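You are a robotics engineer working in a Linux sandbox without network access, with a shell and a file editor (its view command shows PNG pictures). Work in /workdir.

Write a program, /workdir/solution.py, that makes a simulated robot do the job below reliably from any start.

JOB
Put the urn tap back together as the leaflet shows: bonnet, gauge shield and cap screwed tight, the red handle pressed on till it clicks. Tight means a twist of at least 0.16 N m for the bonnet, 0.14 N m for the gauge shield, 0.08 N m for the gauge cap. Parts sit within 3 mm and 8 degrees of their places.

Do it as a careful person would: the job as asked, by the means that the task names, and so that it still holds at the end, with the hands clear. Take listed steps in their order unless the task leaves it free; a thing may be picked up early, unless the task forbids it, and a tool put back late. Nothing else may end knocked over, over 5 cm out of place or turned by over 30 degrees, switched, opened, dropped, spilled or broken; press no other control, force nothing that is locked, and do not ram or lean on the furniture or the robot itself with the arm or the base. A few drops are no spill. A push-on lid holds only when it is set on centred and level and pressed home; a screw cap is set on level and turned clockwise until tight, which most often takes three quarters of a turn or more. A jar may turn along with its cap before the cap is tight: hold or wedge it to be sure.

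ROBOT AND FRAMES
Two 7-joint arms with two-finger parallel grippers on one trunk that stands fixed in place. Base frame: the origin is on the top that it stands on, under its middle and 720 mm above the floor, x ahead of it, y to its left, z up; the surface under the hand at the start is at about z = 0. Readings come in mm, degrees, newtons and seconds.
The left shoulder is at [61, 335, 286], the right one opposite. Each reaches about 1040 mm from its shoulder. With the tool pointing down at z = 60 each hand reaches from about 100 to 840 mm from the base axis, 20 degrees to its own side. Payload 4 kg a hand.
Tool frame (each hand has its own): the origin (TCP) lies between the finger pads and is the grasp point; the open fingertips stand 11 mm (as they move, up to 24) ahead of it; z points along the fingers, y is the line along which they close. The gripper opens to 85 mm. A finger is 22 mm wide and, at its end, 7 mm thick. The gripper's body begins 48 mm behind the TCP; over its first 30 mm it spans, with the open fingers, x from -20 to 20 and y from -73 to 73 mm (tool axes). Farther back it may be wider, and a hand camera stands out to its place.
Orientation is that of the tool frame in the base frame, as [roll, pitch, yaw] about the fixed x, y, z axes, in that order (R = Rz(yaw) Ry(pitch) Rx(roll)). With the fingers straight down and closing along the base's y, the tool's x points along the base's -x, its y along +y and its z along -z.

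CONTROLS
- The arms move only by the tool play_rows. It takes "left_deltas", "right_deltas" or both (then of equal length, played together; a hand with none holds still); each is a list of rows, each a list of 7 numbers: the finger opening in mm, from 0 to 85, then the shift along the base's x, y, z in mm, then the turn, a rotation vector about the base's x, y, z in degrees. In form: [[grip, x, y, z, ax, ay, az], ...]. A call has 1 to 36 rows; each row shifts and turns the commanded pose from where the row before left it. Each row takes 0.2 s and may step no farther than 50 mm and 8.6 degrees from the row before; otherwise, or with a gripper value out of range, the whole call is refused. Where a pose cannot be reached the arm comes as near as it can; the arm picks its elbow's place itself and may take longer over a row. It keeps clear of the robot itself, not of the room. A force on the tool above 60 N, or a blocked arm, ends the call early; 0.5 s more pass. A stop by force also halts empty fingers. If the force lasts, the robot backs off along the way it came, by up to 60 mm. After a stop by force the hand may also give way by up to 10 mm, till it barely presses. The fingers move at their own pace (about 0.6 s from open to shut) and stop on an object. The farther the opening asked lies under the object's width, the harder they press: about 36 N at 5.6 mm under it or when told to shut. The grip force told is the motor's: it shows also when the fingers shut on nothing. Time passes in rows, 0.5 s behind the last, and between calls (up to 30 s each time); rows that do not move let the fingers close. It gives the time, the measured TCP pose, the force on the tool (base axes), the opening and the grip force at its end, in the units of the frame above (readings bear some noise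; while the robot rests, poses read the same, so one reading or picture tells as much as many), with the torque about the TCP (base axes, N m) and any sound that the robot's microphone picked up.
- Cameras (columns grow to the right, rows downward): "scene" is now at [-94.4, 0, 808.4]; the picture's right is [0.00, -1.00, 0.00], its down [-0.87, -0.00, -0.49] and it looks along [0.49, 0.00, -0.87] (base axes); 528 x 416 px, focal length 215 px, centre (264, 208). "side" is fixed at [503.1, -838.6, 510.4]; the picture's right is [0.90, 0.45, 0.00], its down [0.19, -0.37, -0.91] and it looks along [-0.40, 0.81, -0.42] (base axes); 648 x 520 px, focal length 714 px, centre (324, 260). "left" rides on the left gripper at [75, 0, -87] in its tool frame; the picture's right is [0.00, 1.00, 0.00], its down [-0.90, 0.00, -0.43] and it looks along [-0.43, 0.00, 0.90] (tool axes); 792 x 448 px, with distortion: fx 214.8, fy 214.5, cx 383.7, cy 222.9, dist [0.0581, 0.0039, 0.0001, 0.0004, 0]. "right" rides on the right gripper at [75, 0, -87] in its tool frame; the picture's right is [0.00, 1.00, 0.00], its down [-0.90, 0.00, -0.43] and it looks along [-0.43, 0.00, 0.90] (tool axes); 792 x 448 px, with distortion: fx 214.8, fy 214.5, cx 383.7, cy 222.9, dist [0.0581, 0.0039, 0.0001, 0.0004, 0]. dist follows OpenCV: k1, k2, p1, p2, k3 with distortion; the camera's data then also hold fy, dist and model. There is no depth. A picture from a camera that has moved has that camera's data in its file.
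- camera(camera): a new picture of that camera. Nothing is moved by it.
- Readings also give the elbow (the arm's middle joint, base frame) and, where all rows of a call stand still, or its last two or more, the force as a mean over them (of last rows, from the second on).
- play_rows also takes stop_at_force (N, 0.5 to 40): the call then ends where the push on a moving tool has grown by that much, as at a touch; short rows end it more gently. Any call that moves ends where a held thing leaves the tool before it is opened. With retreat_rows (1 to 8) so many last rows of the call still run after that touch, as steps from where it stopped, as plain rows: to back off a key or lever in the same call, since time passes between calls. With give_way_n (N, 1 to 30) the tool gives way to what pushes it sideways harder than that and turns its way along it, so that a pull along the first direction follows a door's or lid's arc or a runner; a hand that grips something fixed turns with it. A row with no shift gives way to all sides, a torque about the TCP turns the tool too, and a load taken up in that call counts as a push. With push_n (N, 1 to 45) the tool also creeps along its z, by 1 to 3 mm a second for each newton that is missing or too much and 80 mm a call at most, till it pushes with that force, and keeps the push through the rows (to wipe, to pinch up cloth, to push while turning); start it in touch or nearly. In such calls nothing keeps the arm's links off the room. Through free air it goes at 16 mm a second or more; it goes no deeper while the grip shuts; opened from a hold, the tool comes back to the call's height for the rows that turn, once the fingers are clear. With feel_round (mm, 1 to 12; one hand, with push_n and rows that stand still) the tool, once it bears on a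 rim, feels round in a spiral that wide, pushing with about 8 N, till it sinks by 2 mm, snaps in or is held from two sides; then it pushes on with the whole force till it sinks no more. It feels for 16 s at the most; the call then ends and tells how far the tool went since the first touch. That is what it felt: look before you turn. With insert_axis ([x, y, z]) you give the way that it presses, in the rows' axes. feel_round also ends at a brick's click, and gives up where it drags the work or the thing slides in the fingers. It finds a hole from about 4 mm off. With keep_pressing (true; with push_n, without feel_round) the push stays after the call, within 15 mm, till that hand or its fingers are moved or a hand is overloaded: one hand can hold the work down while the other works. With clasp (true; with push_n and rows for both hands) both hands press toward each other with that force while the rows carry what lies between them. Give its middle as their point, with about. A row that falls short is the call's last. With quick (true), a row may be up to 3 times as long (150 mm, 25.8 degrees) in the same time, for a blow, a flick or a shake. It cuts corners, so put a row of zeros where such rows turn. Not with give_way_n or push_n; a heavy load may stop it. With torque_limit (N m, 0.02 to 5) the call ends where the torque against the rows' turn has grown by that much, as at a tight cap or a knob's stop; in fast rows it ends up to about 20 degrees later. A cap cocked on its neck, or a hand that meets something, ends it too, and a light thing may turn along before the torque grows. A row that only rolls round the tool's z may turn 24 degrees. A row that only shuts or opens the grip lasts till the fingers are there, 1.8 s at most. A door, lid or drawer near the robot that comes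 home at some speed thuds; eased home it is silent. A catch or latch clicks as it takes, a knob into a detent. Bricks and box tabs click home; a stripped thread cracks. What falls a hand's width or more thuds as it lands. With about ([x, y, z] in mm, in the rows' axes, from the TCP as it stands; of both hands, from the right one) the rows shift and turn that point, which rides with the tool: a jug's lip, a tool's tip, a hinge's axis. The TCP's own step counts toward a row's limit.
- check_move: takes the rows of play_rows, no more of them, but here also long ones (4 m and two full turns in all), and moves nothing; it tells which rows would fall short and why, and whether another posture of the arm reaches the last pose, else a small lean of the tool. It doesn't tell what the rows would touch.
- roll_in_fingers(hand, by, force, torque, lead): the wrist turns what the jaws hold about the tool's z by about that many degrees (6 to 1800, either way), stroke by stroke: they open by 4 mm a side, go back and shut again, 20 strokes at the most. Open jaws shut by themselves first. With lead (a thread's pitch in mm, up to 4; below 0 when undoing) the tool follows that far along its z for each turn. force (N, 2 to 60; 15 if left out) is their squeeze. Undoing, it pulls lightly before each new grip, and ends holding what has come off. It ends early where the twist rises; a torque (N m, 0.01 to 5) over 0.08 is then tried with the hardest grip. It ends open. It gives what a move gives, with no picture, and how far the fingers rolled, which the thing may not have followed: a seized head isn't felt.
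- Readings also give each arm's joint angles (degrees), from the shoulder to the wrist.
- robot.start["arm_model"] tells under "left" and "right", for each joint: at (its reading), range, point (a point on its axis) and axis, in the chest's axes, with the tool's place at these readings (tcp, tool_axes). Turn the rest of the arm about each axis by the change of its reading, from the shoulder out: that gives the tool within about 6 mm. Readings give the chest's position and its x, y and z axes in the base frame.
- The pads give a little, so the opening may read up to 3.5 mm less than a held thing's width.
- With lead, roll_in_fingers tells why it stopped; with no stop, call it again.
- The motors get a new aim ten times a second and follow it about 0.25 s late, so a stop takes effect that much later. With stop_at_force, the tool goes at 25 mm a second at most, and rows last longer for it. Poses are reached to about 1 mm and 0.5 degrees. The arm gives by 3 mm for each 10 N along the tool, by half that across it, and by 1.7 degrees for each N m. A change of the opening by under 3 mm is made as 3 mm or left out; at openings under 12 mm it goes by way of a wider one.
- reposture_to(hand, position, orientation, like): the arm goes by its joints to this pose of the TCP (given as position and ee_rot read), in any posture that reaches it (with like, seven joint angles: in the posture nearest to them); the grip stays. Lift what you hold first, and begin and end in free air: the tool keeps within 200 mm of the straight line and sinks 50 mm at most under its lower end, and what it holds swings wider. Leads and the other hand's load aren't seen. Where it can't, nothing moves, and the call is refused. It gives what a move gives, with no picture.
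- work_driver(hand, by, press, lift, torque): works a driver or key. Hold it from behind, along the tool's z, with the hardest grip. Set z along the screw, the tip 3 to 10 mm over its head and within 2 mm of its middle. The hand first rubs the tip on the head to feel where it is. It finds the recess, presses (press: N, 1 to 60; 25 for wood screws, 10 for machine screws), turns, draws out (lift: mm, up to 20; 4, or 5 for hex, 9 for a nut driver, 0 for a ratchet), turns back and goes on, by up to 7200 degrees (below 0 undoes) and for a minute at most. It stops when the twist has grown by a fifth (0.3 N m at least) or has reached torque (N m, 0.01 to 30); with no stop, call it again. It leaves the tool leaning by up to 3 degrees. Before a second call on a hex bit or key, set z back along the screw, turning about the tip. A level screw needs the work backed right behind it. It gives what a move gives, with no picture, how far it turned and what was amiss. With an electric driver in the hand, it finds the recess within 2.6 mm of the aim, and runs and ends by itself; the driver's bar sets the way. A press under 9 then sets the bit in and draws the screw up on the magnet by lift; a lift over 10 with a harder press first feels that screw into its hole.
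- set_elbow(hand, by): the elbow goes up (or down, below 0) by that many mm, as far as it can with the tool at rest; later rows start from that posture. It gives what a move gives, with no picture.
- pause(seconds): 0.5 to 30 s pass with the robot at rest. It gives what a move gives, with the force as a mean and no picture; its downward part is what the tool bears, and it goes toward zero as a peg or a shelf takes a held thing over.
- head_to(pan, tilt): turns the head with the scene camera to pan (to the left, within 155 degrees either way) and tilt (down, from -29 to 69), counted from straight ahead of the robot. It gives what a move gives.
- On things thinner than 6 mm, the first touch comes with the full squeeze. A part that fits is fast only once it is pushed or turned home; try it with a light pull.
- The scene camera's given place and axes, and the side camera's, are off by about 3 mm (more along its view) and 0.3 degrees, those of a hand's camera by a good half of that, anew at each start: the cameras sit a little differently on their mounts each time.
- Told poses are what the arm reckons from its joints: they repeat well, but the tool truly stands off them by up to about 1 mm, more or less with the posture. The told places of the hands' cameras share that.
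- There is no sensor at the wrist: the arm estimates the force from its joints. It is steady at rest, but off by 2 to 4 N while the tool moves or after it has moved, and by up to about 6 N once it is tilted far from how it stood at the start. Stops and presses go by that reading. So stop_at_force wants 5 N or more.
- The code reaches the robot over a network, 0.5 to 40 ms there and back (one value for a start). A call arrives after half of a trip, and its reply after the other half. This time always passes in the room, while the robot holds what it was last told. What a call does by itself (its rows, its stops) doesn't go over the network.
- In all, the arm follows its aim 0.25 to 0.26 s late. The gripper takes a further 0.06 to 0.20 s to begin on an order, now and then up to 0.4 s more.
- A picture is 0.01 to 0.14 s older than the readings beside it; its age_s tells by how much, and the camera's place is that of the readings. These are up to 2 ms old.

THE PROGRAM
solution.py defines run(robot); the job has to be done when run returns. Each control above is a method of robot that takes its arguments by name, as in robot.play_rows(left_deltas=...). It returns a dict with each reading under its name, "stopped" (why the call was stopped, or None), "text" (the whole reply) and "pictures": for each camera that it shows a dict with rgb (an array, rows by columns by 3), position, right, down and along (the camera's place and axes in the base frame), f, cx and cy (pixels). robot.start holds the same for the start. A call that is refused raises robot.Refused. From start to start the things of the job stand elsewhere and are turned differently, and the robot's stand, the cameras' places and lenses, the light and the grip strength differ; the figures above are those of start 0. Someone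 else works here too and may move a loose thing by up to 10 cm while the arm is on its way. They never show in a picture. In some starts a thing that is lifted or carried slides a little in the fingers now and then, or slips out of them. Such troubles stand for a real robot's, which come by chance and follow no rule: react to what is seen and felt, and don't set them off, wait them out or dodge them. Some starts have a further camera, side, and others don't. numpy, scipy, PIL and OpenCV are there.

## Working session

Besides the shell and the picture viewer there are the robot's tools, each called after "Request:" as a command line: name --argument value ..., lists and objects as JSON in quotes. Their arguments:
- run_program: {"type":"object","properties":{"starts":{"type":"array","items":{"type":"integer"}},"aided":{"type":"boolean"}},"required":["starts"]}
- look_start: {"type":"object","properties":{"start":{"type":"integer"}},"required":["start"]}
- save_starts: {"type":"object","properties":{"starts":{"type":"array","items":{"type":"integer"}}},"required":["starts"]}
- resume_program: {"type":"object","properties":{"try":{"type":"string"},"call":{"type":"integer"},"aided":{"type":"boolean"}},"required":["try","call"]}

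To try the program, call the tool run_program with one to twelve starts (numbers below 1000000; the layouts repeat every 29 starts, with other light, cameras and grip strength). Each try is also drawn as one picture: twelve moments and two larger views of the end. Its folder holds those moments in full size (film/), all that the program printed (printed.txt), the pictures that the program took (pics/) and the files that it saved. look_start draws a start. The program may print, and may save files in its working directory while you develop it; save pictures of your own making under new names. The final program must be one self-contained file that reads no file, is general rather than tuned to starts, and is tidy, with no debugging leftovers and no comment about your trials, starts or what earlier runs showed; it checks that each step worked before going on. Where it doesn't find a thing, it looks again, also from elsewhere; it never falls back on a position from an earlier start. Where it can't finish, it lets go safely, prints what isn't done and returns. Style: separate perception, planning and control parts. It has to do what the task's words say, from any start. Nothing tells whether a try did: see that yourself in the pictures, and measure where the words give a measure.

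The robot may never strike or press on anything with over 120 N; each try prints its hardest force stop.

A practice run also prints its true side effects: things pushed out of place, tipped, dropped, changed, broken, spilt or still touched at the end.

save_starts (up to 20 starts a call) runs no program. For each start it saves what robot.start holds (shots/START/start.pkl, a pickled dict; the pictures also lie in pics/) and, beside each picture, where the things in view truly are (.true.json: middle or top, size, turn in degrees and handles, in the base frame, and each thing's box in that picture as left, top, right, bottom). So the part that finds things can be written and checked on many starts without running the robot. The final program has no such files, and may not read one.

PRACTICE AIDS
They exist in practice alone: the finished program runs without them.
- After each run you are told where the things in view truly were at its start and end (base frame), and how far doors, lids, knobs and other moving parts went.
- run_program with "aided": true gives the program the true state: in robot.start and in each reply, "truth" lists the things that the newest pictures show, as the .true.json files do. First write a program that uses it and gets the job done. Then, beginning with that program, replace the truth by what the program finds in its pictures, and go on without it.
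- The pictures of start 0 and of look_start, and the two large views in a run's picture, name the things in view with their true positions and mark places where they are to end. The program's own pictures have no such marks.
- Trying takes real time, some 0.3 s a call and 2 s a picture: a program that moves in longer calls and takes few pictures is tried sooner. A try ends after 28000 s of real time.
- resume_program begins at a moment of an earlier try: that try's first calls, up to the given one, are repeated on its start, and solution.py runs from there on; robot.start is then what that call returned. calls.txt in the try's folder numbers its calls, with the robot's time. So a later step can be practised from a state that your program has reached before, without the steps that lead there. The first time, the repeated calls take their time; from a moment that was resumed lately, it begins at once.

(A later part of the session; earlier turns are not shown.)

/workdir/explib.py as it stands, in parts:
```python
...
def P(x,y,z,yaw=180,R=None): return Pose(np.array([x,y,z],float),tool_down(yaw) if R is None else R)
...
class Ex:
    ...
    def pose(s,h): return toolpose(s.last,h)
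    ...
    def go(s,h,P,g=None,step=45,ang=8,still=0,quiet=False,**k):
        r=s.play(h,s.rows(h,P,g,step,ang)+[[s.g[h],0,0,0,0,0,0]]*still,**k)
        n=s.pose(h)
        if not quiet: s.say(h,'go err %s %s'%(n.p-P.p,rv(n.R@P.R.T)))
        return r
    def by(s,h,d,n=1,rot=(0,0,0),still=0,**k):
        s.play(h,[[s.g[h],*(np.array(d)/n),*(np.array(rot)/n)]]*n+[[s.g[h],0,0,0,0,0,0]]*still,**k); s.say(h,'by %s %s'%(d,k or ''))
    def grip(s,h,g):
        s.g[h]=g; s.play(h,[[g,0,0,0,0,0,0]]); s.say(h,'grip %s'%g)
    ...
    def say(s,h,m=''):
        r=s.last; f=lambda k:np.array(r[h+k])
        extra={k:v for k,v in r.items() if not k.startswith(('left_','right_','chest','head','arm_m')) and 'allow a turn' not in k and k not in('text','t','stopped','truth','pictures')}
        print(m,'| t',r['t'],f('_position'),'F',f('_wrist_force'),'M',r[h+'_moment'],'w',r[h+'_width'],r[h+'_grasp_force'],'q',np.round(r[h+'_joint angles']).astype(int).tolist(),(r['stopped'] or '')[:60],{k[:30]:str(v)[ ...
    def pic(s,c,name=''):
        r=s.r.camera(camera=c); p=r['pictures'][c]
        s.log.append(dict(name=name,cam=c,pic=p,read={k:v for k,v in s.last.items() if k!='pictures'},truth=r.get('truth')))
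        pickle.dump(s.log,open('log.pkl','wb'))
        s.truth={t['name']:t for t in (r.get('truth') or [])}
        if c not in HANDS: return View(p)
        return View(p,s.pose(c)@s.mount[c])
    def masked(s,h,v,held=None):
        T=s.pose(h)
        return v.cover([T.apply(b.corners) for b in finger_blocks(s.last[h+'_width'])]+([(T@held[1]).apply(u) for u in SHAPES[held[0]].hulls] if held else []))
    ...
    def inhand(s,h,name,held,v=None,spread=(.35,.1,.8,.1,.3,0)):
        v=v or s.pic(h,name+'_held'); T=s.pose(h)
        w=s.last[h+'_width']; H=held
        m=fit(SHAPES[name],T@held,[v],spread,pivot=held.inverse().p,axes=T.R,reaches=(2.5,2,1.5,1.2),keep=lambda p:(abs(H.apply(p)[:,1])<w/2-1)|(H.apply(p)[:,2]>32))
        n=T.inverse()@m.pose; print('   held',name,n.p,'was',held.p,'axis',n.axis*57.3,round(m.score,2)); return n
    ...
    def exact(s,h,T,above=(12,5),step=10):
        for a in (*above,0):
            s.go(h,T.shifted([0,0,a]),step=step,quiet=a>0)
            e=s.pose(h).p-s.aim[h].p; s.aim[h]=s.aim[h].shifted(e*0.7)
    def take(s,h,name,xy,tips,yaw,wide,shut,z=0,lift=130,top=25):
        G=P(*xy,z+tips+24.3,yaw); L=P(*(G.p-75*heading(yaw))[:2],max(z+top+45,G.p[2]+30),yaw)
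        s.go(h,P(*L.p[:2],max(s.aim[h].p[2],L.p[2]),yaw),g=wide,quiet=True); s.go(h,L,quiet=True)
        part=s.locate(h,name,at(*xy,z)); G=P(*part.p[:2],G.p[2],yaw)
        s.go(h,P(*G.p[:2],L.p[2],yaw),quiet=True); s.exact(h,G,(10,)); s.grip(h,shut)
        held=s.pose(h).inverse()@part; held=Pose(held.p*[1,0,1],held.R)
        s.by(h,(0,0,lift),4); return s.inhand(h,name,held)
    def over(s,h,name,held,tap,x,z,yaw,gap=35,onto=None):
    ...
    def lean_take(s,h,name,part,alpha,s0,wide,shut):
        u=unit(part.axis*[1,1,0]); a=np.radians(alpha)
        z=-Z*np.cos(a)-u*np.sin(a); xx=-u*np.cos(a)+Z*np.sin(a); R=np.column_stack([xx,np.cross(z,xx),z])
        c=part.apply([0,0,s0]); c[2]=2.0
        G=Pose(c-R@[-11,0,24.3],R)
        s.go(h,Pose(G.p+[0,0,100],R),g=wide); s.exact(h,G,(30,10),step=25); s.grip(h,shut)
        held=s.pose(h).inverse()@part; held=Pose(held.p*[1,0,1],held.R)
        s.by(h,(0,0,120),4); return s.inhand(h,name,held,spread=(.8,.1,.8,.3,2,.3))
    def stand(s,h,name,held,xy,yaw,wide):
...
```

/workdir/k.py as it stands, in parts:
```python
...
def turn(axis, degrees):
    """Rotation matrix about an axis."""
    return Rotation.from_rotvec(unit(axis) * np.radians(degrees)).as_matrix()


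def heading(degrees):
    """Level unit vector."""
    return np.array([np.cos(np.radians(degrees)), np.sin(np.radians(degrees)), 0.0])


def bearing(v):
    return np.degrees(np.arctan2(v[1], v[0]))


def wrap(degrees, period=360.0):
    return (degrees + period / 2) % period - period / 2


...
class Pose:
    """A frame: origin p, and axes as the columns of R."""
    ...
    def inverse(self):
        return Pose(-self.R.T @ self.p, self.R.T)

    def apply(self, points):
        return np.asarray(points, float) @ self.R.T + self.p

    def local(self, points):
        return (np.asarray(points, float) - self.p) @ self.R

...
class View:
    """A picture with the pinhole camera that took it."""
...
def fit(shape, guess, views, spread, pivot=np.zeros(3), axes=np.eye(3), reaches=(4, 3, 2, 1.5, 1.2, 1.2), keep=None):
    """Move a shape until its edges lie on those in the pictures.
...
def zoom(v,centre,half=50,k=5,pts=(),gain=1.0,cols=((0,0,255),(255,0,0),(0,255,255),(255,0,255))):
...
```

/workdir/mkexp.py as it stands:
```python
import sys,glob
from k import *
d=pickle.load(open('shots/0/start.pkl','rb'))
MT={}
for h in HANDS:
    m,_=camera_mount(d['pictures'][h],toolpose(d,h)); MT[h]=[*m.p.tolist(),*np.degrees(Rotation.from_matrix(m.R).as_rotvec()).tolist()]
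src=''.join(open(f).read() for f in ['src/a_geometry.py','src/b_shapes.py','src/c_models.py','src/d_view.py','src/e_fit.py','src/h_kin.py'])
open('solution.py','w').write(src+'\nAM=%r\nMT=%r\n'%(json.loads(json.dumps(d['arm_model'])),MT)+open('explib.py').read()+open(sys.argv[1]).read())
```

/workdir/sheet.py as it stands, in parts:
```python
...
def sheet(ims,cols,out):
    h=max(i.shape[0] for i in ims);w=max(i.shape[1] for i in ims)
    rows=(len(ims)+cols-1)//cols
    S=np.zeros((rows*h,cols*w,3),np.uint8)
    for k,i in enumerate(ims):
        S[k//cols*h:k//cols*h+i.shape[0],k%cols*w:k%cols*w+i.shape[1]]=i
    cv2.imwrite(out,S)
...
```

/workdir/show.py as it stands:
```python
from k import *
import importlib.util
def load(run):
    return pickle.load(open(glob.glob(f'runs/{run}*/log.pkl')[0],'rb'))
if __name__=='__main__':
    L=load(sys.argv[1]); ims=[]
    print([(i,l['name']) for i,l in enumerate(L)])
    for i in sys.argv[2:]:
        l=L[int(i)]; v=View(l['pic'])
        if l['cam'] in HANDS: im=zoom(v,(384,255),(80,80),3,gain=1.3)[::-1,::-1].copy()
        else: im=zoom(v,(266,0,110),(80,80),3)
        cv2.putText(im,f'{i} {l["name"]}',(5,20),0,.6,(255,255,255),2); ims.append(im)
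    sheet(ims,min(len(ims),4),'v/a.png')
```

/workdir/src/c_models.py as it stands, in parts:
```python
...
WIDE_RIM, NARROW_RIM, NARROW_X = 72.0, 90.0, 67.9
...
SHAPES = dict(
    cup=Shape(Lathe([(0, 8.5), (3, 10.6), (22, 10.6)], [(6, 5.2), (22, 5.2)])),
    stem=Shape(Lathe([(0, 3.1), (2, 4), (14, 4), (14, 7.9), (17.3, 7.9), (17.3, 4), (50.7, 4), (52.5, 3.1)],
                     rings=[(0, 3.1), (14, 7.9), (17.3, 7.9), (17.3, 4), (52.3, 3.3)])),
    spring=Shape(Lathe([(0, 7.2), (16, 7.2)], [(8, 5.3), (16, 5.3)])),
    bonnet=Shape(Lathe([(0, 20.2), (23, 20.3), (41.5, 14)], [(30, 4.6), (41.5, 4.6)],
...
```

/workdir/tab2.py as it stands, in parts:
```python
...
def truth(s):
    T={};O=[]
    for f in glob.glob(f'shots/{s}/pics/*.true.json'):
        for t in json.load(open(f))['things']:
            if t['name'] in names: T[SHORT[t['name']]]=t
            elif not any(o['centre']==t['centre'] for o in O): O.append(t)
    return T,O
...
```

Request:
resume_program --try "018_start0" --call 215 --aided true

```text
start 0: the program ran to its end; ended at 368 s after 61 calls; force stops 0; side effects: tap shield is still touched; picture: runs/019_start0/film.png
truly, at the start (base frame, mm): seat cup middle [189.0, -318.0, 11.0], turned 25.0 degrees; valve stem middle [200.0, 214.0, 26.0], turned -23.0 degrees; valve spring middle [101.0, -91.0, 8.0], turned -131.0 degrees; gauge seal middle [194.0, -164.0, 4.0], turned -141.0 degrees; sight tube middle [284.0, 138.0, 54.0], turned -91.0 degrees; bonnet middle [179.0, -99.0, 21.0], turned -130.0 degrees; tap handle middle [218.0, 79.0, 9.0], turned 73.0 degrees; gauge shield middle [403.0, 322.0, 14.0], turned -158.0 degrees; gauge cap middle [247.0, -179.0, 8.0], turned 151.0 degrees; leaflet middle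 [489.0, -24.0, 133.0], turned -91.0 degrees; wash jet middle [303.0, -375.0, 17.0], turned -91.0 degrees; spacer bush middle [371.0, -367.0, 8.0], turned -91.0 degrees; wash jet middle [258.0, -374.0, 17.0], turned -91.0 degrees; wash jet middle [302.0, -419.0, 17.0], turned -91.0 degrees; wash jet middle [257.0, -418.0, 17.0], turned -91.0 degrees; wash jet middle [213.0, -373.0, 17.0], turned -91.0 degrees
truly, at the end (base frame, mm): valve stem middle [265.0, 24.0, 92.0], turned -22.0 degrees; sight tube middle [265.0, -45.0, 124.0], turned -91.0 degrees; bonnet middle [266.0, 24.0, 85.0], turned -92.0 degrees; tap handle middle [218.0, 79.0, 9.0], turned 73.0 degrees; gauge shield middle [264.0, -45.0, 138.0], turned -103.0 degrees; gauge cap middle [247.0, -179.0, 8.0], turned 151.0 degrees; leaflet middle [489.0, -24.0, 133.0], turned -91.0 degrees; draining block middle [284.0, 163.0, 9.0], turned -90.0 degrees; wash jet middle [258.0, -374.0, 17.0], turned -91.0 degrees; wash jet middle [303.0, -375.0, 17.0], turned -91.0 degrees; wash jet middle [213.0, -373.0, 17.0], turned -91.0 degrees; leaflet middle [541.0, -674.0, 133.0], turned -91.0 degrees; spacer bush middle [371.0, -367.0, 8.0], turned -91.0 degrees; wash arm middle [315.0, -672.0, 13.0], turned -91.0 degrees; wash jet middle [302.0, -419.0, 17.0], turned -91.0 degrees; rinse arm middle [387.0, -673.0, 10.0], turned -91.0 degrees
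 3.7 -0.3] M [-0.28, 0.02, 0.14] w 50.4 0.0 q [15, 45, -26, 108, 54, 80, 15]  
by (0, 0, 60)  | t 341.2 [429.9 328.1 181.2] F [-0.5  2.6 -1.3] M [-0.02, -0.05, 0.06] w 50.4 0.0 q [14, 38, -27, 106, 50, 85, 23]  
{'name': 'gauge shield', 'centre': [429.0, 382.0, 48.0], 'size': [32.0, 32.0, 96.0], 'yaw': -103.0, 'tilt': 0, 'foot_top_z': [0.0, 96.0]}
   shield at [430.5 378.9  -0. ] 0.19
go err [0.2 0.5 0.2] [ 0.1 -0.  -0.2] | t 349.9 [430.7 379.4 100.5] F [-0.2  0.3  1. ] M [-0.05, 0.06, 0.16] w 45.7 0.0 q [-33, 31, -34, 116, 27, 40, 71]  
grip 0 | t 351.6 [430.7 379.4 100.5] F [-0.2  0.2  1. ] M [-0.04, 0.04, 0.16] w 23.0 35.9 q [-33, 31, -34, 116, 27, 40, 71]  
by (0, 0, 190)  | t 353.1 [430.6 379.  290.3] F [-0.4 -0.4 -0.9] M [0.09, -0.03, -0.04] w 23.0 35.9 q [-44, 15, -46, 97, 12, 73, 86]  
   held shield [  0.7   0.  100.7] was [  0.7   0.  100.5] axis [ -0.1  -0.  -57.3] 0.32
go err [-0.6 -0.4  0. ] [ 0.   0.1 -0.2] | t 356.0 [264.5 -45.  320. ] F [-0.5  1.8 -0.4] M [-0.27, -0.14, 0.06] w 23.0 35.7 q [25, 25, -55, 83, 20, 82, 10]  
   held shield [  0.7  -0.  100.7] was [  0.7   0.  100.7] axis [ -0.1  -0.  -57.3] 0.32
   tap [265.2  23.3  -0.1] [ -0.   -0.1 -90.5] 0.58
   onto tube [69.2  1.9 74. ] [ 72.7   0.  173.9] 0.65
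go err [ 0.1 -0.6  0. ] [ 0.   0.1 -0.2] | t 359.9 [264.7 -49.  277.7] F [-0.6  2.1  0.5] M [-0.28, -0.01, 0.05] w 23.0 35.9 q [26, 27, -53, 89, 22, 76, 8]  
   part bottom from goal [-0.  -0.6  3. ]
by (0, 0, -10) {'stop_at_force': 5} | t 361.4 [265.2 -48.8 267.6] F [-1.5  0.9  0.9] M [-0.16, -0.22, 0.07] w 23.0 36.1 q [26, 28, -53, 90, 22, 74, 7]  
by (0, 0, -70) {'stop_at_force': 5} | t 364.8 [264.7 -48.8 198. ] F [0.8 0.4 1. ] M [-0.09, 0.08, 0.12] w 23.0 35.6 q [28, 32, -51, 98, 27, 63, 3]  
bottom [72.9  0.1 97.2]
by (0, 0, -4) {'stop_at_force': 5} | t 366.0 [264.8 -48.5 193.9] F [ 0.  -0.1  1.2] M [0.01, -0.01, 0.13] w 23.0 36.3 q [28, 32, -50, 98, 28, 63, 3]  
bottom [72.6  0.2 93.1]
by (0, 0, -4) {'stop_at_force': 5} | t 367.2 [264.9 -48.5 190.4] F [ 0.  -0.4  2.7] M [0.04, -0.02, 0.12] w 23.0 35.4 q [28, 32, -50, 98, 28, 62, 3]  
bottom [72.6  0.3 89.6]
by (0, 0, -4) {'stop_at_force': 5} | t 368.3 [264.8 -48.4 190.3] F [-0.2  0.   1.7] M [0.06, -0.07, 0.1] w 23.0 35.4 q [28, 32, -50, 98, 28, 62, 3] stopped in row 3 (left hand): the force on the tool changed  
bottom [72.5  0.2 89.5]
{'name': 'gauge shield', 'centre': [264.0, -45.0, 138.0], 'size': [32.0, 32.0, 96.0], 'yaw': -103.0, 'tilt': 1, 'foot_top_z': [90.0, 186.0]}
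```

```bash
cd /workdir && head -n 26 runs/019_start0/printed.txt | cut -c1-200 | tail -n 17; cat > t13.py <<'E'
from show import *
L=load('019'); ims=[];print([(i,l['name']) for i,l in enumerate(L)])
for i,c in ((2,None),(4,None),(5,None),(7,(430,380,70)),(8,None),(9,None),(10,None),(11,None),(12,None),(13,None)):
    v=View(L[i]['pic']); im=zoom(v,c or (384,230),(96,110),2,gain=1.2)[::-1,::-1].copy(); cv2.putText(im,f'{i} {L[i]["name"]}',(5,20),0,.6,(255,255,255),2); ims.append(im)
sheet(ims,5,'v/a.png')
E
python3 t13.py
```

```text
grip 0 | t 329.0 [431.4 420.9  26.8] F [ 0.2 -0.4  0.8] M [-0.1, 0.01, 0.03] w 23.0 35.7 q [-69, 69, -50, 97, 11, 55, 114]  
by (0, 0, 120)  | t 331.1 [430.7 420.7 146.2] F [ 0.3 -0.6 -2.1] M [-0.2, -0.05, -0.05] w 23.0 35.7 q [-72, 57, -57, 96, 5, 66, 110]  
   held shield [56.4  0.6 69.3] was [56.4  0.  70.5] axis [-42.8  -0.3 -38.1] 0.6
go err [ 0.  -0.8 -0.1] [ 0.2 -0.2 -0.1] | t 334.1 [430.3 364.9 176.9] F [-1.1  3.  -0.1] M [-0.26, -0.08, 0.12] w 23.0 35.7 q [9, 37, -27, 109, 54, 82, 23]  
   held shield [56.6  0.8 69.1] was [56.4  0.6 69.3] axis [-42.7  -0.4 -38.2] 0.66
by (0, 0, -9) {'stop_at_force': 5} | t 338.2 [429.6 365.7  87.8] F [-1.   0.8  2. ] M [-0.21, -0.16, 0.26] w 23.0 36.3 q [12, 48, -23, 112, 59, 74, 12] stopped in row 9 (left hand): the force on the t
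  bottom [429.3 379.7  -0.4] [ 0.  -0.1 57.3]
grip 50 | t 339.2 [429.6 365.7  87.8] F [-0.9  0.7  1.8] M [-0.21, -0.13, 0.24] w 50.4 0.0 q [12, 48, -23, 112, 59, 74, 12]  
by [  0.  -37.3  33.2]  | t 340.3 [429.4 328.2 120.9] F [-0.3  3.7 -0.3] M [-0.28, 0.02, 0.14] w 50.4 0.0 q [15, 45, -26, 108, 54, 80, 15]  
by (0, 0, 60)  | t 341.2 [429.9 328.1 181.2] F [-0.5  2.6 -1.3] M [-0.02, -0.05, 0.06] w 50.4 0.0 q [14, 38, -27, 106, 50, 85, 23]  
{'name': 'gauge shield', 'centre': [429.0, 382.0, 48.0], 'size': [32.0, 32.0, 96.0], 'yaw': -103.0, 'tilt': 0, 'foot_top_z': [0.0, 96.0]}
   shield at [430.5 378.9  -0. ] 0.19
go err [0.2 0.5 0.2] [ 0.1 -0.  -0.2] | t 349.9 [430.7 379.4 100.5] F [-0.2  0.3  1. ] M [-0.05, 0.06, 0.16] w 45.7 0.0 q [-33, 31, -34, 116, 27, 40, 71]  
grip 0 | t 351.6 [430.7 379.4 100.5] F [-0.2  0.2  1. ] M [-0.04, 0.04, 0.16] w 23.0 35.9 q [-33, 31, -34, 116, 27, 40, 71]  
by (0, 0, 190)  | t 353.1 [430.6 379.  290.3] F [-0.4 -0.4 -0.9] M [0.09, -0.03, -0.04] w 23.0 35.9 q [-44, 15, -46, 97, 12, 73, 86]  
   held shield [  0.7   0.  100.7] was [  0.7   0.  100.5] axis [ -0.1  -0.  -57.3] 0.32
go err [-0.6 -0.4  0. ] [ 0.   0.1 -0.2] | t 356.0 [264.5 -45.  320. ] F [-0.5  1.8 -0.4] M [-0.27, -0.14, 0.06] w 23.0 35.7 q [25, 25, -55, 83, 20, 82, 10]  
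[(0, 'shield'), (1, 'shield'), (2, 'shield_held'), (3, 'shield_held'), (4, 'stood'), (5, 'left'), (6, ''), (7, 'shield'), (8, 'shield_held'), (9, 'hover'), (10, 'over'), (11, 'on'), (12, 'mid'), (13, 'in'), (14, '')]
```

View /workdir/v/a.png

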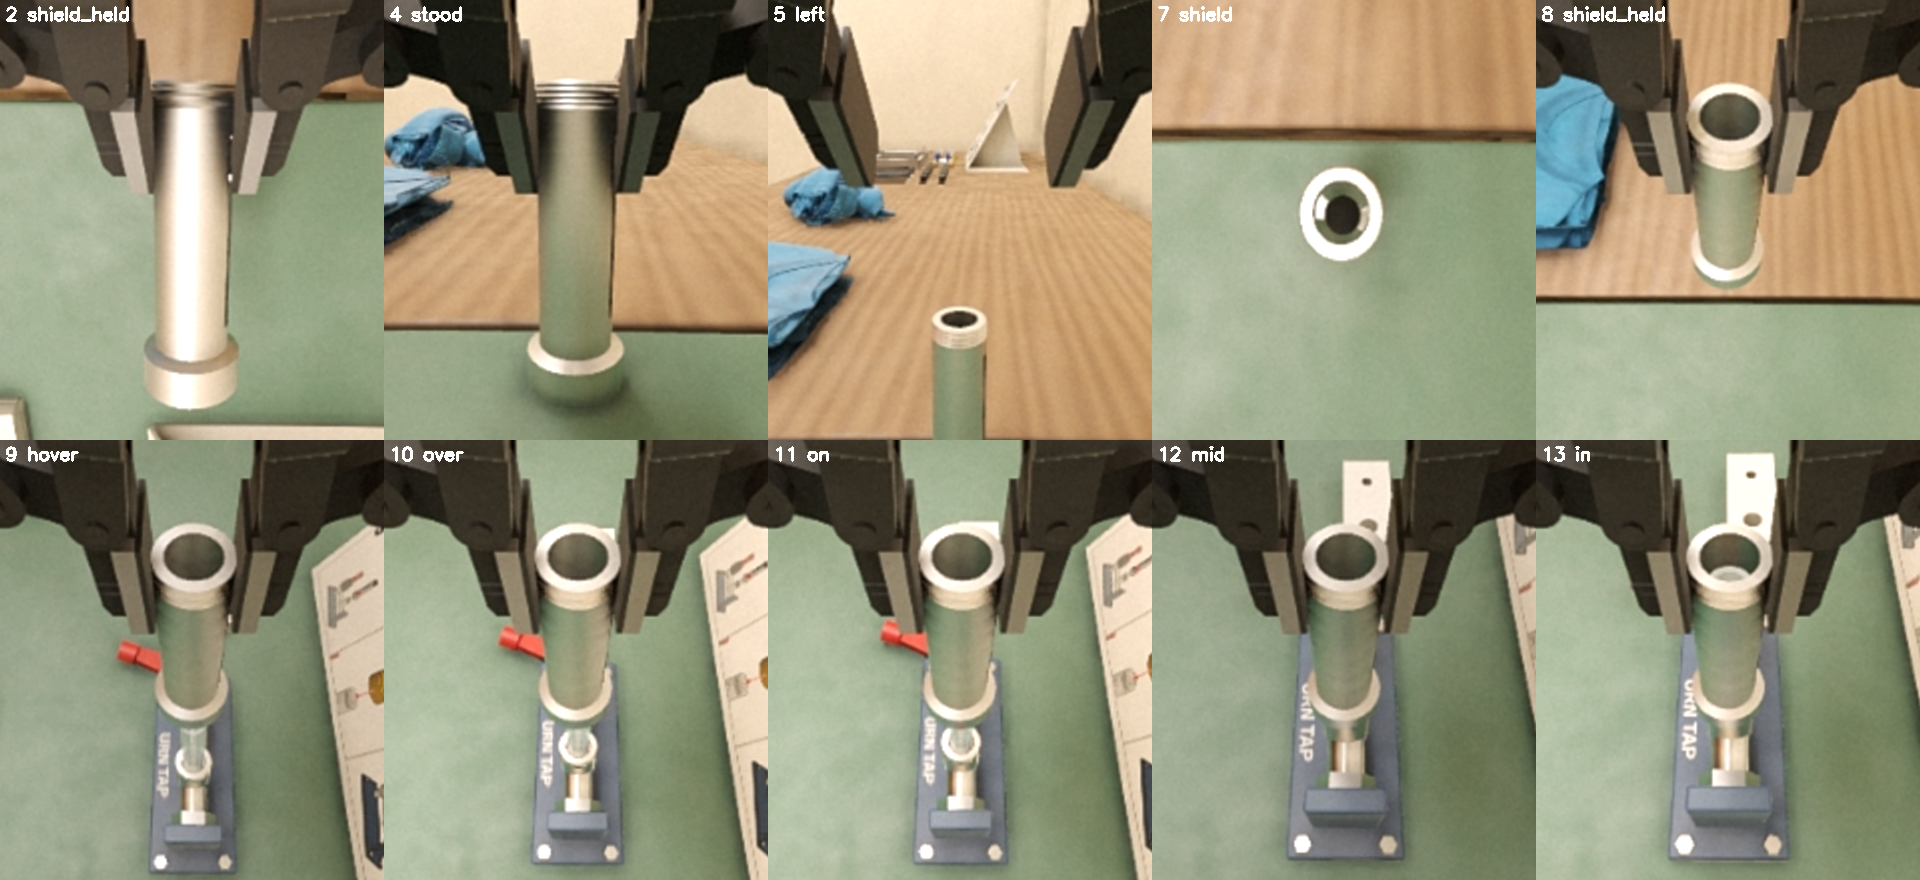

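```bash
cd /workdir && tail -n 1 runs/019_start0/calls.txt; cat > e9.py <<'E'
TAP0=Pose(np.array([265.7,23.3,0]),turn(Z,-90.7))
def run(robot):
    x=Ex(robot); h='left'; tap=TAP0; x.g[h]=0
    x.by(h,(0,0,0),1,push_n=10,feel_round=3); x.pic(h,'felt'); print(x.truth.get('gauge shield'))
    for k in range(2):
        x.by(h,(0,0,0),4,rot=(0,0,-60),push_n=8,torque_limit=.25); x.pic(h,'t'); print(x.truth.get('gauge shield'))
    for k in range(4):
        x.last=robot.roll_in_fingers(hand=h,by=540,force=30,torque=.3,lead=2); x.aim[h]=x.pose(h); x.say(h,'roll'); x.pic(h,'t'); print(x.truth.get('gauge shield'))
        if x.last['stopped']: break
    x.g[h]=45; x.by(h,(0,0,60),2); print(x.pose(h).R)
E
python3 mkexp.py e9.py
```

```text
276 368.3 s camera
```

Request:
resume_program --try "019_start0" --call 276 --aided true

```text
start 0: the program ran to its end; ended at 468 s after 11 calls; force stops 0; side effects: none; picture: runs/020_start0/film.png
truly, at the start (base frame, mm): seat cup middle [189.0, -318.0, 11.0], turned 25.0 degrees; valve stem middle [200.0, 214.0, 26.0], turned -23.0 degrees; valve spring middle [101.0, -91.0, 8.0], turned -131.0 degrees; gauge seal middle [194.0, -164.0, 4.0], turned -141.0 degrees; sight tube middle [284.0, 138.0, 54.0], turned -91.0 degrees; bonnet middle [179.0, -99.0, 21.0], turned -130.0 degrees; tap handle middle [218.0, 79.0, 9.0], turned 73.0 degrees; gauge shield middle [403.0, 322.0, 14.0], turned -158.0 degrees; gauge cap middle [247.0, -179.0, 8.0], turned 151.0 degrees; leaflet middle [489.0, -24.0, 133.0], turned -91.0 degrees; wash jet middle [303.0, -375.0, 17.0], turned -91.0 degrees; spacer bush middle [371.0, -367.0, 8.0], turned -91.0 degrees; wash jet middle [258.0, -374.0, 17.0], turned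 -91.0 degrees; wash jet middle [302.0, -419.0, 17.0], turned -91.0 degrees; wash jet middle [257.0, -418.0, 17.0], turned -91.0 degrees; wash jet middle [213.0, -373.0, 17.0], turned -91.0 degrees
truly, at the end (base frame, mm): valve stem middle [265.0, 24.0, 92.0], turned -22.0 degrees; sight tube middle [265.0, -45.0, 124.0], turned -89.0 degrees; bonnet middle [266.0, 24.0, 85.0], turned -92.0 degrees; tap handle middle [218.0, 79.0, 9.0], turned 73.0 degrees; gauge shield middle [265.0, -44.0, 130.0], turned -104.0 degrees; gauge cap middle [247.0, -179.0, 8.0], turned 151.0 degrees; leaflet middle [489.0, -24.0, 133.0], turned -91.0 degrees; draining block middle [284.0, 163.0, 9.0], turned -90.0 degrees; leaflet middle [541.0, -674.0, 133.0], turned -91.0 degrees; wash arm middle [315.0, -672.0, 13.0], turned -91.0 degrees; wash jet middle [302.0, -419.0, 17.0], turned -91.0 degrees; rinse arm middle [387.0, -673.0, 10.0], turned -91.0 degrees; wash jet middle [257.0, -418.0, 17.0], turned -91.0 degrees; wash jet middle [258.0, -374.0, 17.0], turned -91.0 degrees; thrust washer middle [370.0, -432.0, 3.0], turned -91.0 degrees; wash jet middle [303.0, -375.0, 17.0], turned -91.0 degrees
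by (0, 0, 0) {'push_n': 10, 'feel_round': 3} | t 375.0 [264.8 -47.3 188.2] F [ 0.7 -0.5  0.6] M [0.11, 0.01, 0.03] w 23.0 35.9 q [27, 32, -50, 100, 27, 60, 3] stopped in row 1 (left hand): it sank and bears again, or is {'the left tool went since the f': '[0.0, 0.6, -0.1]'}
{'name': 'gauge shield', 'centre': [265.0, -44.0, 136.0], 'size': [32.0, 32.0, 96.0], 'yaw': -104.0, 'tilt': 0, 'foot_top_z': [88.0, 184.0]}
by (0, 0, 0) {'push_n': 8, 'torque_limit': 0.25} | t 377.1 [262.8 -46.3 187.9] F [-4.3  3.4  5.4] M [0.18, 0.05, -0.01] w 23.0 36.1 q [21, 39, -65, 99, 38, 67, 54]  
{'name': 'gauge shield', 'centre': [265.0, -44.0, 136.0], 'size': [32.0, 32.0, 96.0], 'yaw': -164.0, 'tilt': 0, 'foot_top_z': [88.0, 184.0]}
by (0, 0, 0) {'push_n': 8, 'torque_limit': 0.25} | t 379.0 [262.2 -44.3 187.6] F [-0.1 -0.2  0.6] M [-0.01, 0.09, 0.04] w 23.0 35.7 q [18, 46, -74, 98, 44, 73, 89] stopped in row 4 (left hand): the torque grew by the amount  
{'name': 'gauge shield', 'centre': [265.0, -44.0, 135.0], 'size': [32.0, 32.0, 96.0], 'yaw': 153.0, 'tilt': 0, 'foot_top_z': [87.0, 183.0]}
roll | t 425.2 [265.2 -44.8 184.5] F [0.5 0.3 0.2] M [-0.08, 0.12, 0.05] w 35.3 0.1 q [24, 37, -60, 98, 34, 66, 99]  {'fingers rolled': '540.0', 'strokes': '5'}
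{'name': 'gauge shield', 'centre': [265.0, -44.0, 132.0], 'size': [32.0, 32.0, 96.0], 'yaw': -27.0, 'tilt': 0, 'foot_top_z': [84.0, 180.0]}
roll | t 467.1 [265.3 -44.9 182.4] F [-2.1  0.7 -0.2] M [-0.11, -0.31, 0.08] w 35.6 0.1 q [23, 39, -61, 98, 35, 66, 118] the twist at the wrist rose to the torque asked for {'fingers rolled': '412.0', 'strokes': '5'}
{'name': 'gauge shield', 'centre': [265.0, -44.0, 130.0], 'size': [32.0, 32.0, 96.0], 'yaw': -104.0, 'tilt': 0, 'foot_top_z': [82.0, 178.0]}
by (0, 0, 60)  | t 468.2 [265.1 -44.4 242.3] F [-0.4  0.1  0. ] M [0.0, -0.06, 0.07] w 45.7 0.0 q [21, 35, -64, 92, 31, 75, 121]  
[[-0.8  0.5 -0. ]
 [ 0.5  0.8  0. ]
 [ 0.   0.  -1. ]]
```

```bash
cd /workdir && tail -n 1 runs/020_start0/calls.txt; cat > e10.py <<'E'
TAP0=Pose(np.array([265.7,23.3,0]),turn(Z,-90.7))
def run(robot):
    x=Ex(robot); h='left'; tap=TAP0; x.g[h]=45
    x.go(h,P(265,-45,260,215),quiet=True); x.go(h,P(247,-179,260,290),quiet=True)
    held=x.take(h,'cap',(247,-179),3,290,50,0,lift=220,top=15)
    held,tap=x.over(h,'cap',held,tap,NARROW_X,178,270,gap=30,onto=('shield',82,80))
    x.pic(h,'over')
    x.by(h,(0,0,-10),10,stop_at_force=6); print('bottom',tap.local((x.pose(h)@held).p)); x.pic(h,'on'); print(x.truth.get('gauge cap'))
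    for k in range(4):
        x.last=robot.roll_in_fingers(hand=h,by=360,force=30,torque=.2,lead=2); x.aim[h]=x.pose(h); x.say(h,'roll'); x.pic(h,'t'); print(x.truth.get('gauge cap'),x.truth.get('gauge shield'))
        if x.last['stopped']: break
    x.last=robot.roll_in_fingers(hand=h,by=90,force=30,torque=.2,lead=2); x.aim[h]=x.pose(h); x.say(h,'roll'); x.pic(h,'t'); print(x.truth.get('gauge cap'),x.truth.get('gauge shield'))
    x.g[h]=50; x.by(h,(0,0,60),2); x.pic(h,'after'); x.pic('side'); print(bearing(x.pose(h).R[:,0]))
E
python3 mkexp.py e10.py
```

```text
287 468.2 s play_rows
```

Request:
resume_program --try "020_start0" --call 287 --aided true

```text
start 0: the program crashed; ended at 481 s after 10 calls; force stops 0; side effects: tap cap is still touched; picture: runs/021_start0/film.png
truly, at the start (base frame, mm): seat cup middle [189.0, -318.0, 11.0], turned 25.0 degrees; valve stem middle [200.0, 214.0, 26.0], turned -23.0 degrees; valve spring middle [101.0, -91.0, 8.0], turned -131.0 degrees; gauge seal middle [194.0, -164.0, 4.0], turned -141.0 degrees; sight tube middle [284.0, 138.0, 54.0], turned -91.0 degrees; bonnet middle [179.0, -99.0, 21.0], turned -130.0 degrees; tap handle middle [218.0, 79.0, 9.0], turned 73.0 degrees; gauge shield middle [403.0, 322.0, 14.0], turned -158.0 degrees; gauge cap middle [247.0, -179.0, 8.0], turned 151.0 degrees; leaflet middle [489.0, -24.0, 133.0], turned -91.0 degrees; wash jet middle [303.0, -375.0, 17.0], turned -91.0 degrees; spacer bush middle [371.0, -367.0, 8.0], turned -91.0 degrees; wash jet middle [258.0, -374.0, 17.0], turned -91.0 degrees; wash jet middle [302.0, -419.0, 17.0], turned -91.0 degrees; wash jet middle [257.0, -418.0, 17.0], turned -91.0 degrees; wash jet middle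 [213.0, -373.0, 17.0], turned -91.0 degrees
truly, at the end (base frame, mm): valve stem middle [265.0, 24.0, 92.0], turned -22.0 degrees; sight tube middle [265.0, -45.0, 124.0], turned -89.0 degrees; bonnet middle [266.0, 24.0, 85.0], turned -92.0 degrees; tap handle middle [218.0, 79.0, 9.0], turned 73.0 degrees; gauge shield middle [265.0, -44.0, 130.0], turned -104.0 degrees; gauge cap middle [247.0, -179.0, 8.0], turned 151.0 degrees; wash jet middle [258.0, -374.0, 17.0], turned -91.0 degrees; wash jet middle [213.0, -373.0, 17.0], turned -91.0 degrees; wash jet middle [303.0, -375.0, 17.0], turned -91.0 degrees; jet block middle [258.0, -396.0, 8.0], turned -91.0 degrees; spacer bush middle [371.0, -367.0, 8.0], turned -91.0 degrees; wash jet middle [257.0, -418.0, 17.0], turned -91.0 degrees; wash jet middle [212.0, -417.0, 17.0], turned -91.0 degrees; wash jet middle [302.0, -419.0, 17.0], turned -91.0 degrees; thrust washer middle [370.0, -432.0, 3.0], turned -91.0 degrees; leaflet middle [489.0, -24.0, 133.0], turned -91.0 degrees
   cap at [ 247.1 -179.3   -0.1] 1.0
go err [-0.  -0.2  0.3] [ 0.1  0.4 -0.3] | t 479.9 [ 247.1 -179.5   27.6] F [-0.3  0.6  0.3] M [-0.13, -0.06, 0.03] w 50.4 0.0 q [59, 52, -19, 85, 20, 47, -15]  
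grip 0 | t 481.1 [ 247.2 -179.5   27.6] F [ 0.   0.9 -0.2] M [-0.21, -0.12, -0.05] w 31.3 35.7 q [59, 52, -19, 85, 20, 47, -15]  
Traceback (most recent call last):
  File "solution.py", line 619, in run
    held=x.take(h,'cap',(247,-179),3,290,50,0,lift=220,top=15)
  File "solution.py", line 580, in take
    s.by(h,(0,0,lift),4); return s.inhand(h,name,held)
    ~~~~^^^^^^^^^^^^^^^^
  File "solution.py", line 531, in by
    s.play(h,[[s.g[h],*(np.array(d)/n),*(np.array(rot)/n)]]*n+[[s.g[h],0,0,0,0,0,0]]*still,**k); s.say(h,'by %s %s'%(d,k or ''))
    ~~~~~~^^^^^^^^^^^^^^^^^^^^^^^^^^^^^^^^^^^^^^^^^^^^^^^^^^^^^^^^^^^^^^^^^^^^^^^^^^^^^^^^^^^^^
  File "solution.py", line 520, in play
    s.last=s.r.play_rows(**{h+'_deltas':rows[i:i+36]},**k)
           ~~~~~~~~~~~~~^^^^^^^^^^^^^^^^^^^^^^^^^^^^^^^^^^
Refused: row 1 steps farther than a row can; nothing moved
```

```bash
cd /workdir && sed -i 's/s.by(h,(0,0,lift),4)/s.by(h,(0,0,lift),5)/' explib.py && python3 mkexp.py e10.py
```

```text
(no output)
```

Request:
resume_program --try "020_start0" --call 287 --aided true

```text
start 0: the program ran to its end; ended at 615 s after 33 calls; force stops 0; side effects: none; picture: runs/022_start0/film.png
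truly, at the start (base frame, mm): seat cup middle [189.0, -318.0, 11.0], turned 25.0 degrees; valve stem middle [200.0, 214.0, 26.0], turned -23.0 degrees; valve spring middle [101.0, -91.0, 8.0], turned -131.0 degrees; gauge seal middle [194.0, -164.0, 4.0], turned -141.0 degrees; sight tube middle [284.0, 138.0, 54.0], turned -91.0 degrees; bonnet middle [179.0, -99.0, 21.0], turned -130.0 degrees; tap handle middle [218.0, 79.0, 9.0], turned 73.0 degrees; gauge shield middle [403.0, 322.0, 14.0], turned -158.0 degrees; gauge cap middle [247.0, -179.0, 8.0], turned 151.0 degrees; leaflet middle [489.0, -24.0, 133.0], turned -91.0 degrees; wash jet middle [303.0, -375.0, 17.0], turned -91.0 degrees; spacer bush middle [371.0, -367.0, 8.0], turned -91.0 degrees; wash jet middle [258.0, -374.0, 17.0], turned -91.0 degrees; wash jet middle [302.0, -419.0, 17.0], turned -91.0 degrees; wash jet middle [257.0, -418.0, 17.0], turned -91.0 degrees; wash jet middle [213.0, -373.0, 17.0], turned -91.0 degrees
truly, at the end (base frame, mm): valve stem middle [265.0, 24.0, 92.0], turned -22.0 degrees; bonnet middle [266.0, 24.0, 85.0], turned -92.0 degrees; tap handle middle [218.0, 79.0, 9.0], turned 73.0 degrees; gauge shield middle [265.0, -44.0, 130.0], turned -104.0 degrees; gauge cap middle [265.0, -44.0, 180.0], turned 132.0 degrees; leaflet middle [489.0, -24.0, 133.0], turned -91.0 degrees; draining block middle [284.0, 163.0, 9.0], turned -90.0 degrees; leaflet middle [541.0, -674.0, 133.0], turned -91.0 degrees; wash arm middle [315.0, -672.0, 13.0], turned -91.0 degrees; wash jet middle [302.0, -419.0, 17.0], turned -91.0 degrees; rinse arm middle [387.0, -673.0, 10.0], turned -91.0 degrees; wash jet middle [257.0, -418.0, 17.0], turned -91.0 degrees; thrust washer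 middle [370.0, -432.0, 3.0], turned -91.0 degrees; wash jet middle [212.0, -417.0, 17.0], turned -91.0 degrees; wash jet middle [303.0, -375.0, 17.0], turned -91.0 degrees; wash jet middle [258.0, -374.0, 17.0], turned -91.0 degrees
.0, 'tilt': 0, 'foot_top_z': [177.0, 192.0]}
roll | t 514.4 [264.9 -45.  202.3] F [-0.8  0.1  0.1] M [0.01, -0.06, 0.02] w 47.2 0.0 q [18, 44, -75, 98, 44, 74, 168]  {'fingers rolled': '360.0', 'strokes': '3'}
{'name': 'gauge cap', 'centre': [265.0, -44.0, 183.0], 'size': [32.0, 32.0, 15.0], 'yaw': 133.0, 'tilt': 0, 'foot_top_z': [175.0, 190.0]} {'name': 'gauge shield', 'centre': [265.0, -44.0, 130.0], 'size': [32.0, 32.0, 96.0], 'yaw': -104.0, 'tilt': 0, 'foot_top_z': [82.0, 178.0]}
roll | t 547.4 [264.9 -44.9 200.9] F [-0.5  0.4  1.2] M [-0.14, -0.01, 0.08] w 47.2 0.0 q [18, 43, -74, 98, 44, 74, 168]  {'fingers rolled': '360.0', 'strokes': '3'}
{'name': 'gauge cap', 'centre': [265.0, -44.0, 181.0], 'size': [32.0, 32.0, 15.0], 'yaw': 133.0, 'tilt': 0, 'foot_top_z': [174.0, 189.0]} {'name': 'gauge shield', 'centre': [265.0, -44.0, 130.0], 'size': [32.0, 32.0, 96.0], 'yaw': -104.0, 'tilt': 0, 'foot_top_z': [82.0, 178.0]}
roll | t 580.1 [264.7 -44.7 199.4] F [-1.4  0.8  0.1] M [-0.11, -0.21, 0.09] w 47.2 0.0 q [18, 43, -74, 98, 43, 73, 168]  {'fingers rolled': '360.0', 'strokes': '3'}
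{'name': 'gauge cap', 'centre': [265.0, -44.0, 180.0], 'size': [32.0, 32.0, 15.0], 'yaw': 134.0, 'tilt': 0, 'foot_top_z': [172.0, 187.0]} {'name': 'gauge shield', 'centre': [265.0, -44.0, 130.0], 'size': [32.0, 32.0, 96.0], 'yaw': -104.0, 'tilt': 0, 'foot_top_z': [82.0, 178.0]}
roll | t 602.3 [264.7 -44.4 198.9] F [-0.8 -0.5  0.1] M [0.08, -0.15, -0.02] w 47.2 0.1 q [41, 25, -28, 99, 14, 59, 20] the twist at the wrist rose to the torque asked for {'fingers rolled': '2.0', 'strokes': '2'}
{'name': 'gauge cap', 'centre': [265.0, -44.0, 180.0], 'size': [32.0, 32.0, 15.0], 'yaw': 132.0, 'tilt': 0, 'foot_top_z': [172.0, 187.0]} {'name': 'gauge shield', 'centre': [265.0, -44.0, 130.0], 'size': [32.0, 32.0, 96.0], 'yaw': -104.0, 'tilt': 0, 'foot_top_z': [82.0, 178.0]}
roll | t 614.0 [264.7 -44.2 198.4] F [-0.1 -1.  -0.3] M [0.14, -0.08, 0.08] w 47.2 0.1 q [41, 25, -28, 99, 14, 59, 21] the twist at the wrist rose to the torque asked for {'fingers rolled': '0.0', 'strokes': '2'}
{'name': 'gauge cap', 'centre': [265.0, -44.0, 180.0], 'size': [32.0, 32.0, 15.0], 'yaw': 132.0, 'tilt': 0, 'foot_top_z': [172.0, 187.0]} {'name': 'gauge shield', 'centre': [265.0, -44.0, 130.0], 'size': [32.0, 32.0, 96.0], 'yaw': -104.0, 'tilt': 0, 'foot_top_z': [82.0, 178.0]}
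by (0, 0, 60)  | t 615.1 [264.5 -44.  258.6] F [ 0.2 -0.7 -0.8] M [0.06, 0.07, 0.08] w 50.4 0.1 q [40, 21, -30, 92, 11, 69, 23]  
-94.8
```

```bash
cd /workdir && cat > e11.py <<'E'
TAP0=Pose(np.array([265.7,23.3,0]),turn(Z,-90.7))
def run(robot):
    x=Ex(robot); h='left'; tap=TAP0
    x.by(h,(0,0,110),3); x.go(h,P(218,79,200,-17),quiet=True)
    x.go(h,P(218-75*.956,79+75*.29,170,-17),quiet=True)
    v=x.masked(h,x.pic(h,'handle')); best=None
    for y in (-17,163):
      for sc in (22,25,28):
        u=heading(y)*np.cos(np.radians(8.7))-Z*np.sin(np.radians(8.7)); R=np.column_stack([heading(y+90),np.cross(u,heading(y+90)),u])
        m=fit(SHAPES['handle'],Pose(np.array([218,79,11.5])-sc*u*[1,1,0],R),[v],(4,4,1,0,0,6),pivot=np.array([0,0,25]))
        if best is None or m.score>best.score: best=m
    part=best.pose; print(part.p,bearing(part.axis),best.score); y=bearing(part.axis)
    c=part.apply([0,0,10]); x.go(h,P(*c[:2],170,-17),g=32,quiet=True); x.go(h,P(*c[:2],60,-17),quiet=True); x.go(h,P(*c[:2],28,-17),step=10); x.grip(h,0)
    x.go(h,P(*c[:2],150,-17),quiet=True); y2=wrap(-17+90-y); x.go(h,P(300,250,170,y2),quiet=True); x.go(h,P(330,260,29,y2),step=25); x.grip(h,40); x.by(h,(0,0,120),3)
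    x.go(h,P(330,330,130,-90),quiet=True)
    v=x.masked(h,x.pic(h,'handle')); u=heading(90)*np.cos(np.radians(8.7))-Z*np.sin(np.radians(8.7)); R=np.column_stack([heading(180),np.cross(u,heading(180)),u])
    m=fit(SHAPES['handle'],Pose(np.array([330,250,part.p[2]]),R),[v],(4,4,1,0,0,6),pivot=np.array([0,0,25])); print(m.pose.p,m.score,x.truth.get('tap handle'))
    held=x.lean_take(h,'handle',m.pose,50,17,36,0)
    st=x.stand(h,'handle',held,(400,250),45,40); print(x.truth.get('tap handle'),st.p,bearing(st.R[:,0]))
E
python3 mkexp.py e11.py
```

```text
(no output)
```

Request:
resume_program --try "014_start0" --call 163 --aided true

```text
start 0: the program ran to its end; ended at 294 s after 33 calls; force stops 2, the hardest at 107 N; side effects: none; picture: runs/023_start0/film.png
truly, at the start (base frame, mm): seat cup middle [189.0, -318.0, 11.0], turned 25.0 degrees; valve stem middle [200.0, 214.0, 26.0], turned -23.0 degrees; valve spring middle [101.0, -91.0, 8.0], turned -131.0 degrees; gauge seal middle [194.0, -164.0, 4.0], turned -141.0 degrees; sight tube middle [284.0, 138.0, 54.0], turned -91.0 degrees; bonnet middle [179.0, -99.0, 21.0], turned -130.0 degrees; tap handle middle [218.0, 79.0, 9.0], turned 73.0 degrees; gauge shield middle [403.0, 322.0, 14.0], turned -158.0 degrees; gauge cap middle [247.0, -179.0, 8.0], turned 151.0 degrees; leaflet middle [489.0, -24.0, 133.0], turned -91.0 degrees; wash jet middle [303.0, -375.0, 17.0], turned -91.0 degrees; spacer bush middle [371.0, -367.0, 8.0], turned -91.0 degrees; wash jet middle [258.0, -374.0, 17.0], turned -91.0 degrees; wash jet middle [302.0, -419.0, 17.0], turned -91.0 degrees; wash jet middle [257.0, -418.0, 17.0], turned -91.0 degrees; wash jet middle [213.0, -373.0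, 17.0], turned -91.0 degrees
truly, at the end (base frame, mm): valve stem middle [265.0, 24.0, 92.0], turned -22.0 degrees; gauge seal middle [194.0, -164.0, 4.0], turned -141.0 degrees; sight tube middle [259.0, 116.0, 54.0], turned -101.0 degrees; bonnet middle [266.0, 24.0, 85.0], turned -92.0 degrees; tap handle middle [342.0, 207.0, 9.0], turned -41.0 degrees; gauge shield middle [403.0, 322.0, 14.0], turned -158.0 degrees; gauge cap middle [247.0, -179.0, 8.0], turned 151.0 degrees; draining block middle [269.0, 144.0, 9.0], turned -102.0 degrees; leaflet middle [489.0, -24.0, 133.0], turned -91.0 degrees; leaflet middle [541.0, -674.0, 133.0], turned -91.0 degrees; wash arm middle [315.0, -672.0, 13.0], turned -91.0 degrees; wash jet middle [302.0, -419.0, 17.0], turned -91.0 degrees; rinse arm middle [387.0, -673.0, 10.0], turned -91.0 degrees; wash jet middle [257.0, -418.0, 17.0], turned -91.0 degrees; thrust washer middle [370.0, -432.0, 3.0], turned -91.0 degrees; wash jet middle [212.0, -417.0, 17.0], turned -91.0 degrees
r [-1.1  1.5 -0.2] [-0.1  0.1 -0. ] | t 269.3 [328.9 261.5  28.8] F [-0.8 -0.1  0.7] M [-0.11, -0.08, 0.14] w 20.2 36.0 q [16, 31, 2, 138, -6, 11, -97]  
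grip 40 | t 270.2 [329.8 261.5  28.7] F [-0.9  0.2  0.3] M [-0.21, -0.12, 0.15] w 39.6 0.1 q [16, 31, 2, 138, -6, 12, -96]  
by (0, 0, 120)  | t 271.5 [329.6 260.7 149.4] F [-0.9  0.1 -2.6] M [-0.07, -0.05, -0.04] w 39.6 0.0 q [21, 10, 8, 130, -2, 40, -101]  
[329.8 252.6  12.7] 0.7796435170171189 {'name': 'tap handle', 'centre': [330.0, 277.0, 9.0], 'size': [21.0, 20.0, 50.0], 'yaw': 179.0, 'tilt': 99, 'foot_top_z': [-5.0, 23.0]}
go err [0.4 1.  1.3] [ 0.   0.1 -0.1] | t 278.7 [330.7 281.9 127.3] F [ 0.9 -1.1 -1.1] M [-0.23, 0.03, -0.17] w 35.6 0.0 q [-68, 48, -49, 127, -15, 43, 128]  
go err [-0.2  0.5  0.2] [ 0.   0.1 -0.1] | t 281.3 [330.1 281.4  26.2] F [ 1.8 -0.7  1.1] M [0.04, 0.17, -0.17] w 35.6 0.1 q [-63, 63, -40, 126, -10, 29, 133]  
grip 0 | t 282.4 [330.2 281.5  26.3] F [ 1.9 -0.6  1.2] M [0.06, 0.19, -0.2] w 20.2 35.7 q [-63, 63, -40, 126, -10, 29, 133]  
by (0, 0, 120)  | t 283.9 [330.2 281.  146.2] F [ 0.7 -1.3 -1.7] M [-0.25, 0.15, -0.17] w 20.2 36.0 q [-69, 45, -50, 126, -17, 46, 127]  
   held handle [ 7.2 -0.1 31.2] was [ 8.3 -0.  30.9] axis [-41.5  -0.  -39.5] 0.71
go err [ 0.  -0.9  0.6] [ 0.1 -0.1 -0.2] | t 287.3 [387.5 236.7 176.8] F [-1.3  2.1 -1.7] M [-0.04, -0.13, -0.21] w 20.2 35.8 q [40, 25, -20, 130, 63, 64, 26]  
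   held handle [ 6.7 -0.1 31.9] was [ 7.2 -0.1 31.2] axis [-41.   -0.1 -40.1] 0.74
by (0, 0, -9) {'stop_at_force': 5} | t 291.2 [389.6 237.4  52.3] F [-0.2  4.   2.3] M [-0.56, 0.35, -0.16] w 20.2 35.9 q [42, 45, -15, 134, 82, 54, 0] stopped in row 4 (left hand): the force on the tool changed  {'stops so far': '2, the hardest at 107 N'}
  bottom [401.8 249.3  24.6] [ 1.3  1.9 57.3]
grip 40 | t 292.1 [389.4 237.1  52.5] F [0.  3.1 2.1] M [-0.53, 0.46, -0.11] w 40.3 0.0 q [42, 45, -15, 134, 82, 54, 0]  {'stops so far': '2, the hardest at 107 N'}
by [-25.6 -25.6  34.5]  | t 293.3 [363.5 211.9  86.8] F [-0.3  3.6 -1.1] M [-0.2, 0.0, -0.28] w 40.3 0.0 q [46, 39, -19, 132, 71, 58, 6]  {'stops so far': '2, the hardest at 107 N'}
by (0, 0, 60)  | t 294.2 [364.  212.  146.9] F [-0.8  1.5 -1.4] M [-0.07, 0.0, -0.18] w 40.3 0.0 q [43, 29, -22, 130, 62, 62, 20]  {'stops so far': '2, the hardest at 107 N'}
{'name': 'tap handle', 'centre': [342.0, 207.0, 9.0], 'size': [21.0, 20.0, 50.0], 'yaw': -41.0, 'tilt': 99, 'foot_top_z': [-5.0, 23.0]} [400.6 250.6  -0.1] 134.70682378672424
```

```bash
cd /workdir && sed -i "s/x.stand(h,'handle',held,(400,250),45,40)/x.stand(h,'handle',held,(470,450),90,40)/" e11.py && cat >> e11.py <<'E'
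    yaw=bearing(st.R[:,0]); yaw=wrap(yaw,180); print(yaw)
    x.go(h,P(470,420,170,60),quiet=True); x.go(h,P(470,450,170,yaw),quiet=True)
    L=P(*(st.p-55*heading(yaw))[:2],100,yaw); x.go(h,L,g=30,quiet=True)
    m=fit(SHAPES['handle'],st,[x.masked(h,x.pic(h,'up'))],(3,3,.3,0,0,3),reaches=(7,5,3,2,1.5,1.2)); part=m.pose; print(part.p,bearing(part.R[:,0]),m.score)
    x.go(h,P(*part.p[:2],100,yaw),quiet=True); x.exact(h,P(*part.p[:2],24.3+17.5,yaw),(40,10),step=20); x.grip(h,0)
    held=x.pose(h).inverse()@part; held=Pose(held.p*[1,0,1],held.R); x.by(h,(0,0,200),5); held=x.inhand(h,'handle',held,spread=(1.5,.1,.4,.1,.3,0))
    x.go(h,P(266,23,240,-90.7))
    held,tap=x.over(h,'handle',held,tap,0,117.5,-90.7,gap=35,onto=('stem',65.5,42)); x.pic(h,'over')
    for k in range(12):
        x.by(h,(0,0,-2),2,still=2); print('bottom',tap.local((x.pose(h)@held).p))
        if x.last['stopped'] or x.last['left_wrist_force'][2]>45 or x.last.get('heard'): break
    x.pic(h,'in'); print(x.truth.get('tap handle'),x.truth.get('valve stem'))
E
python3 mkexp.py e11.py
```

```text
(no output)
```

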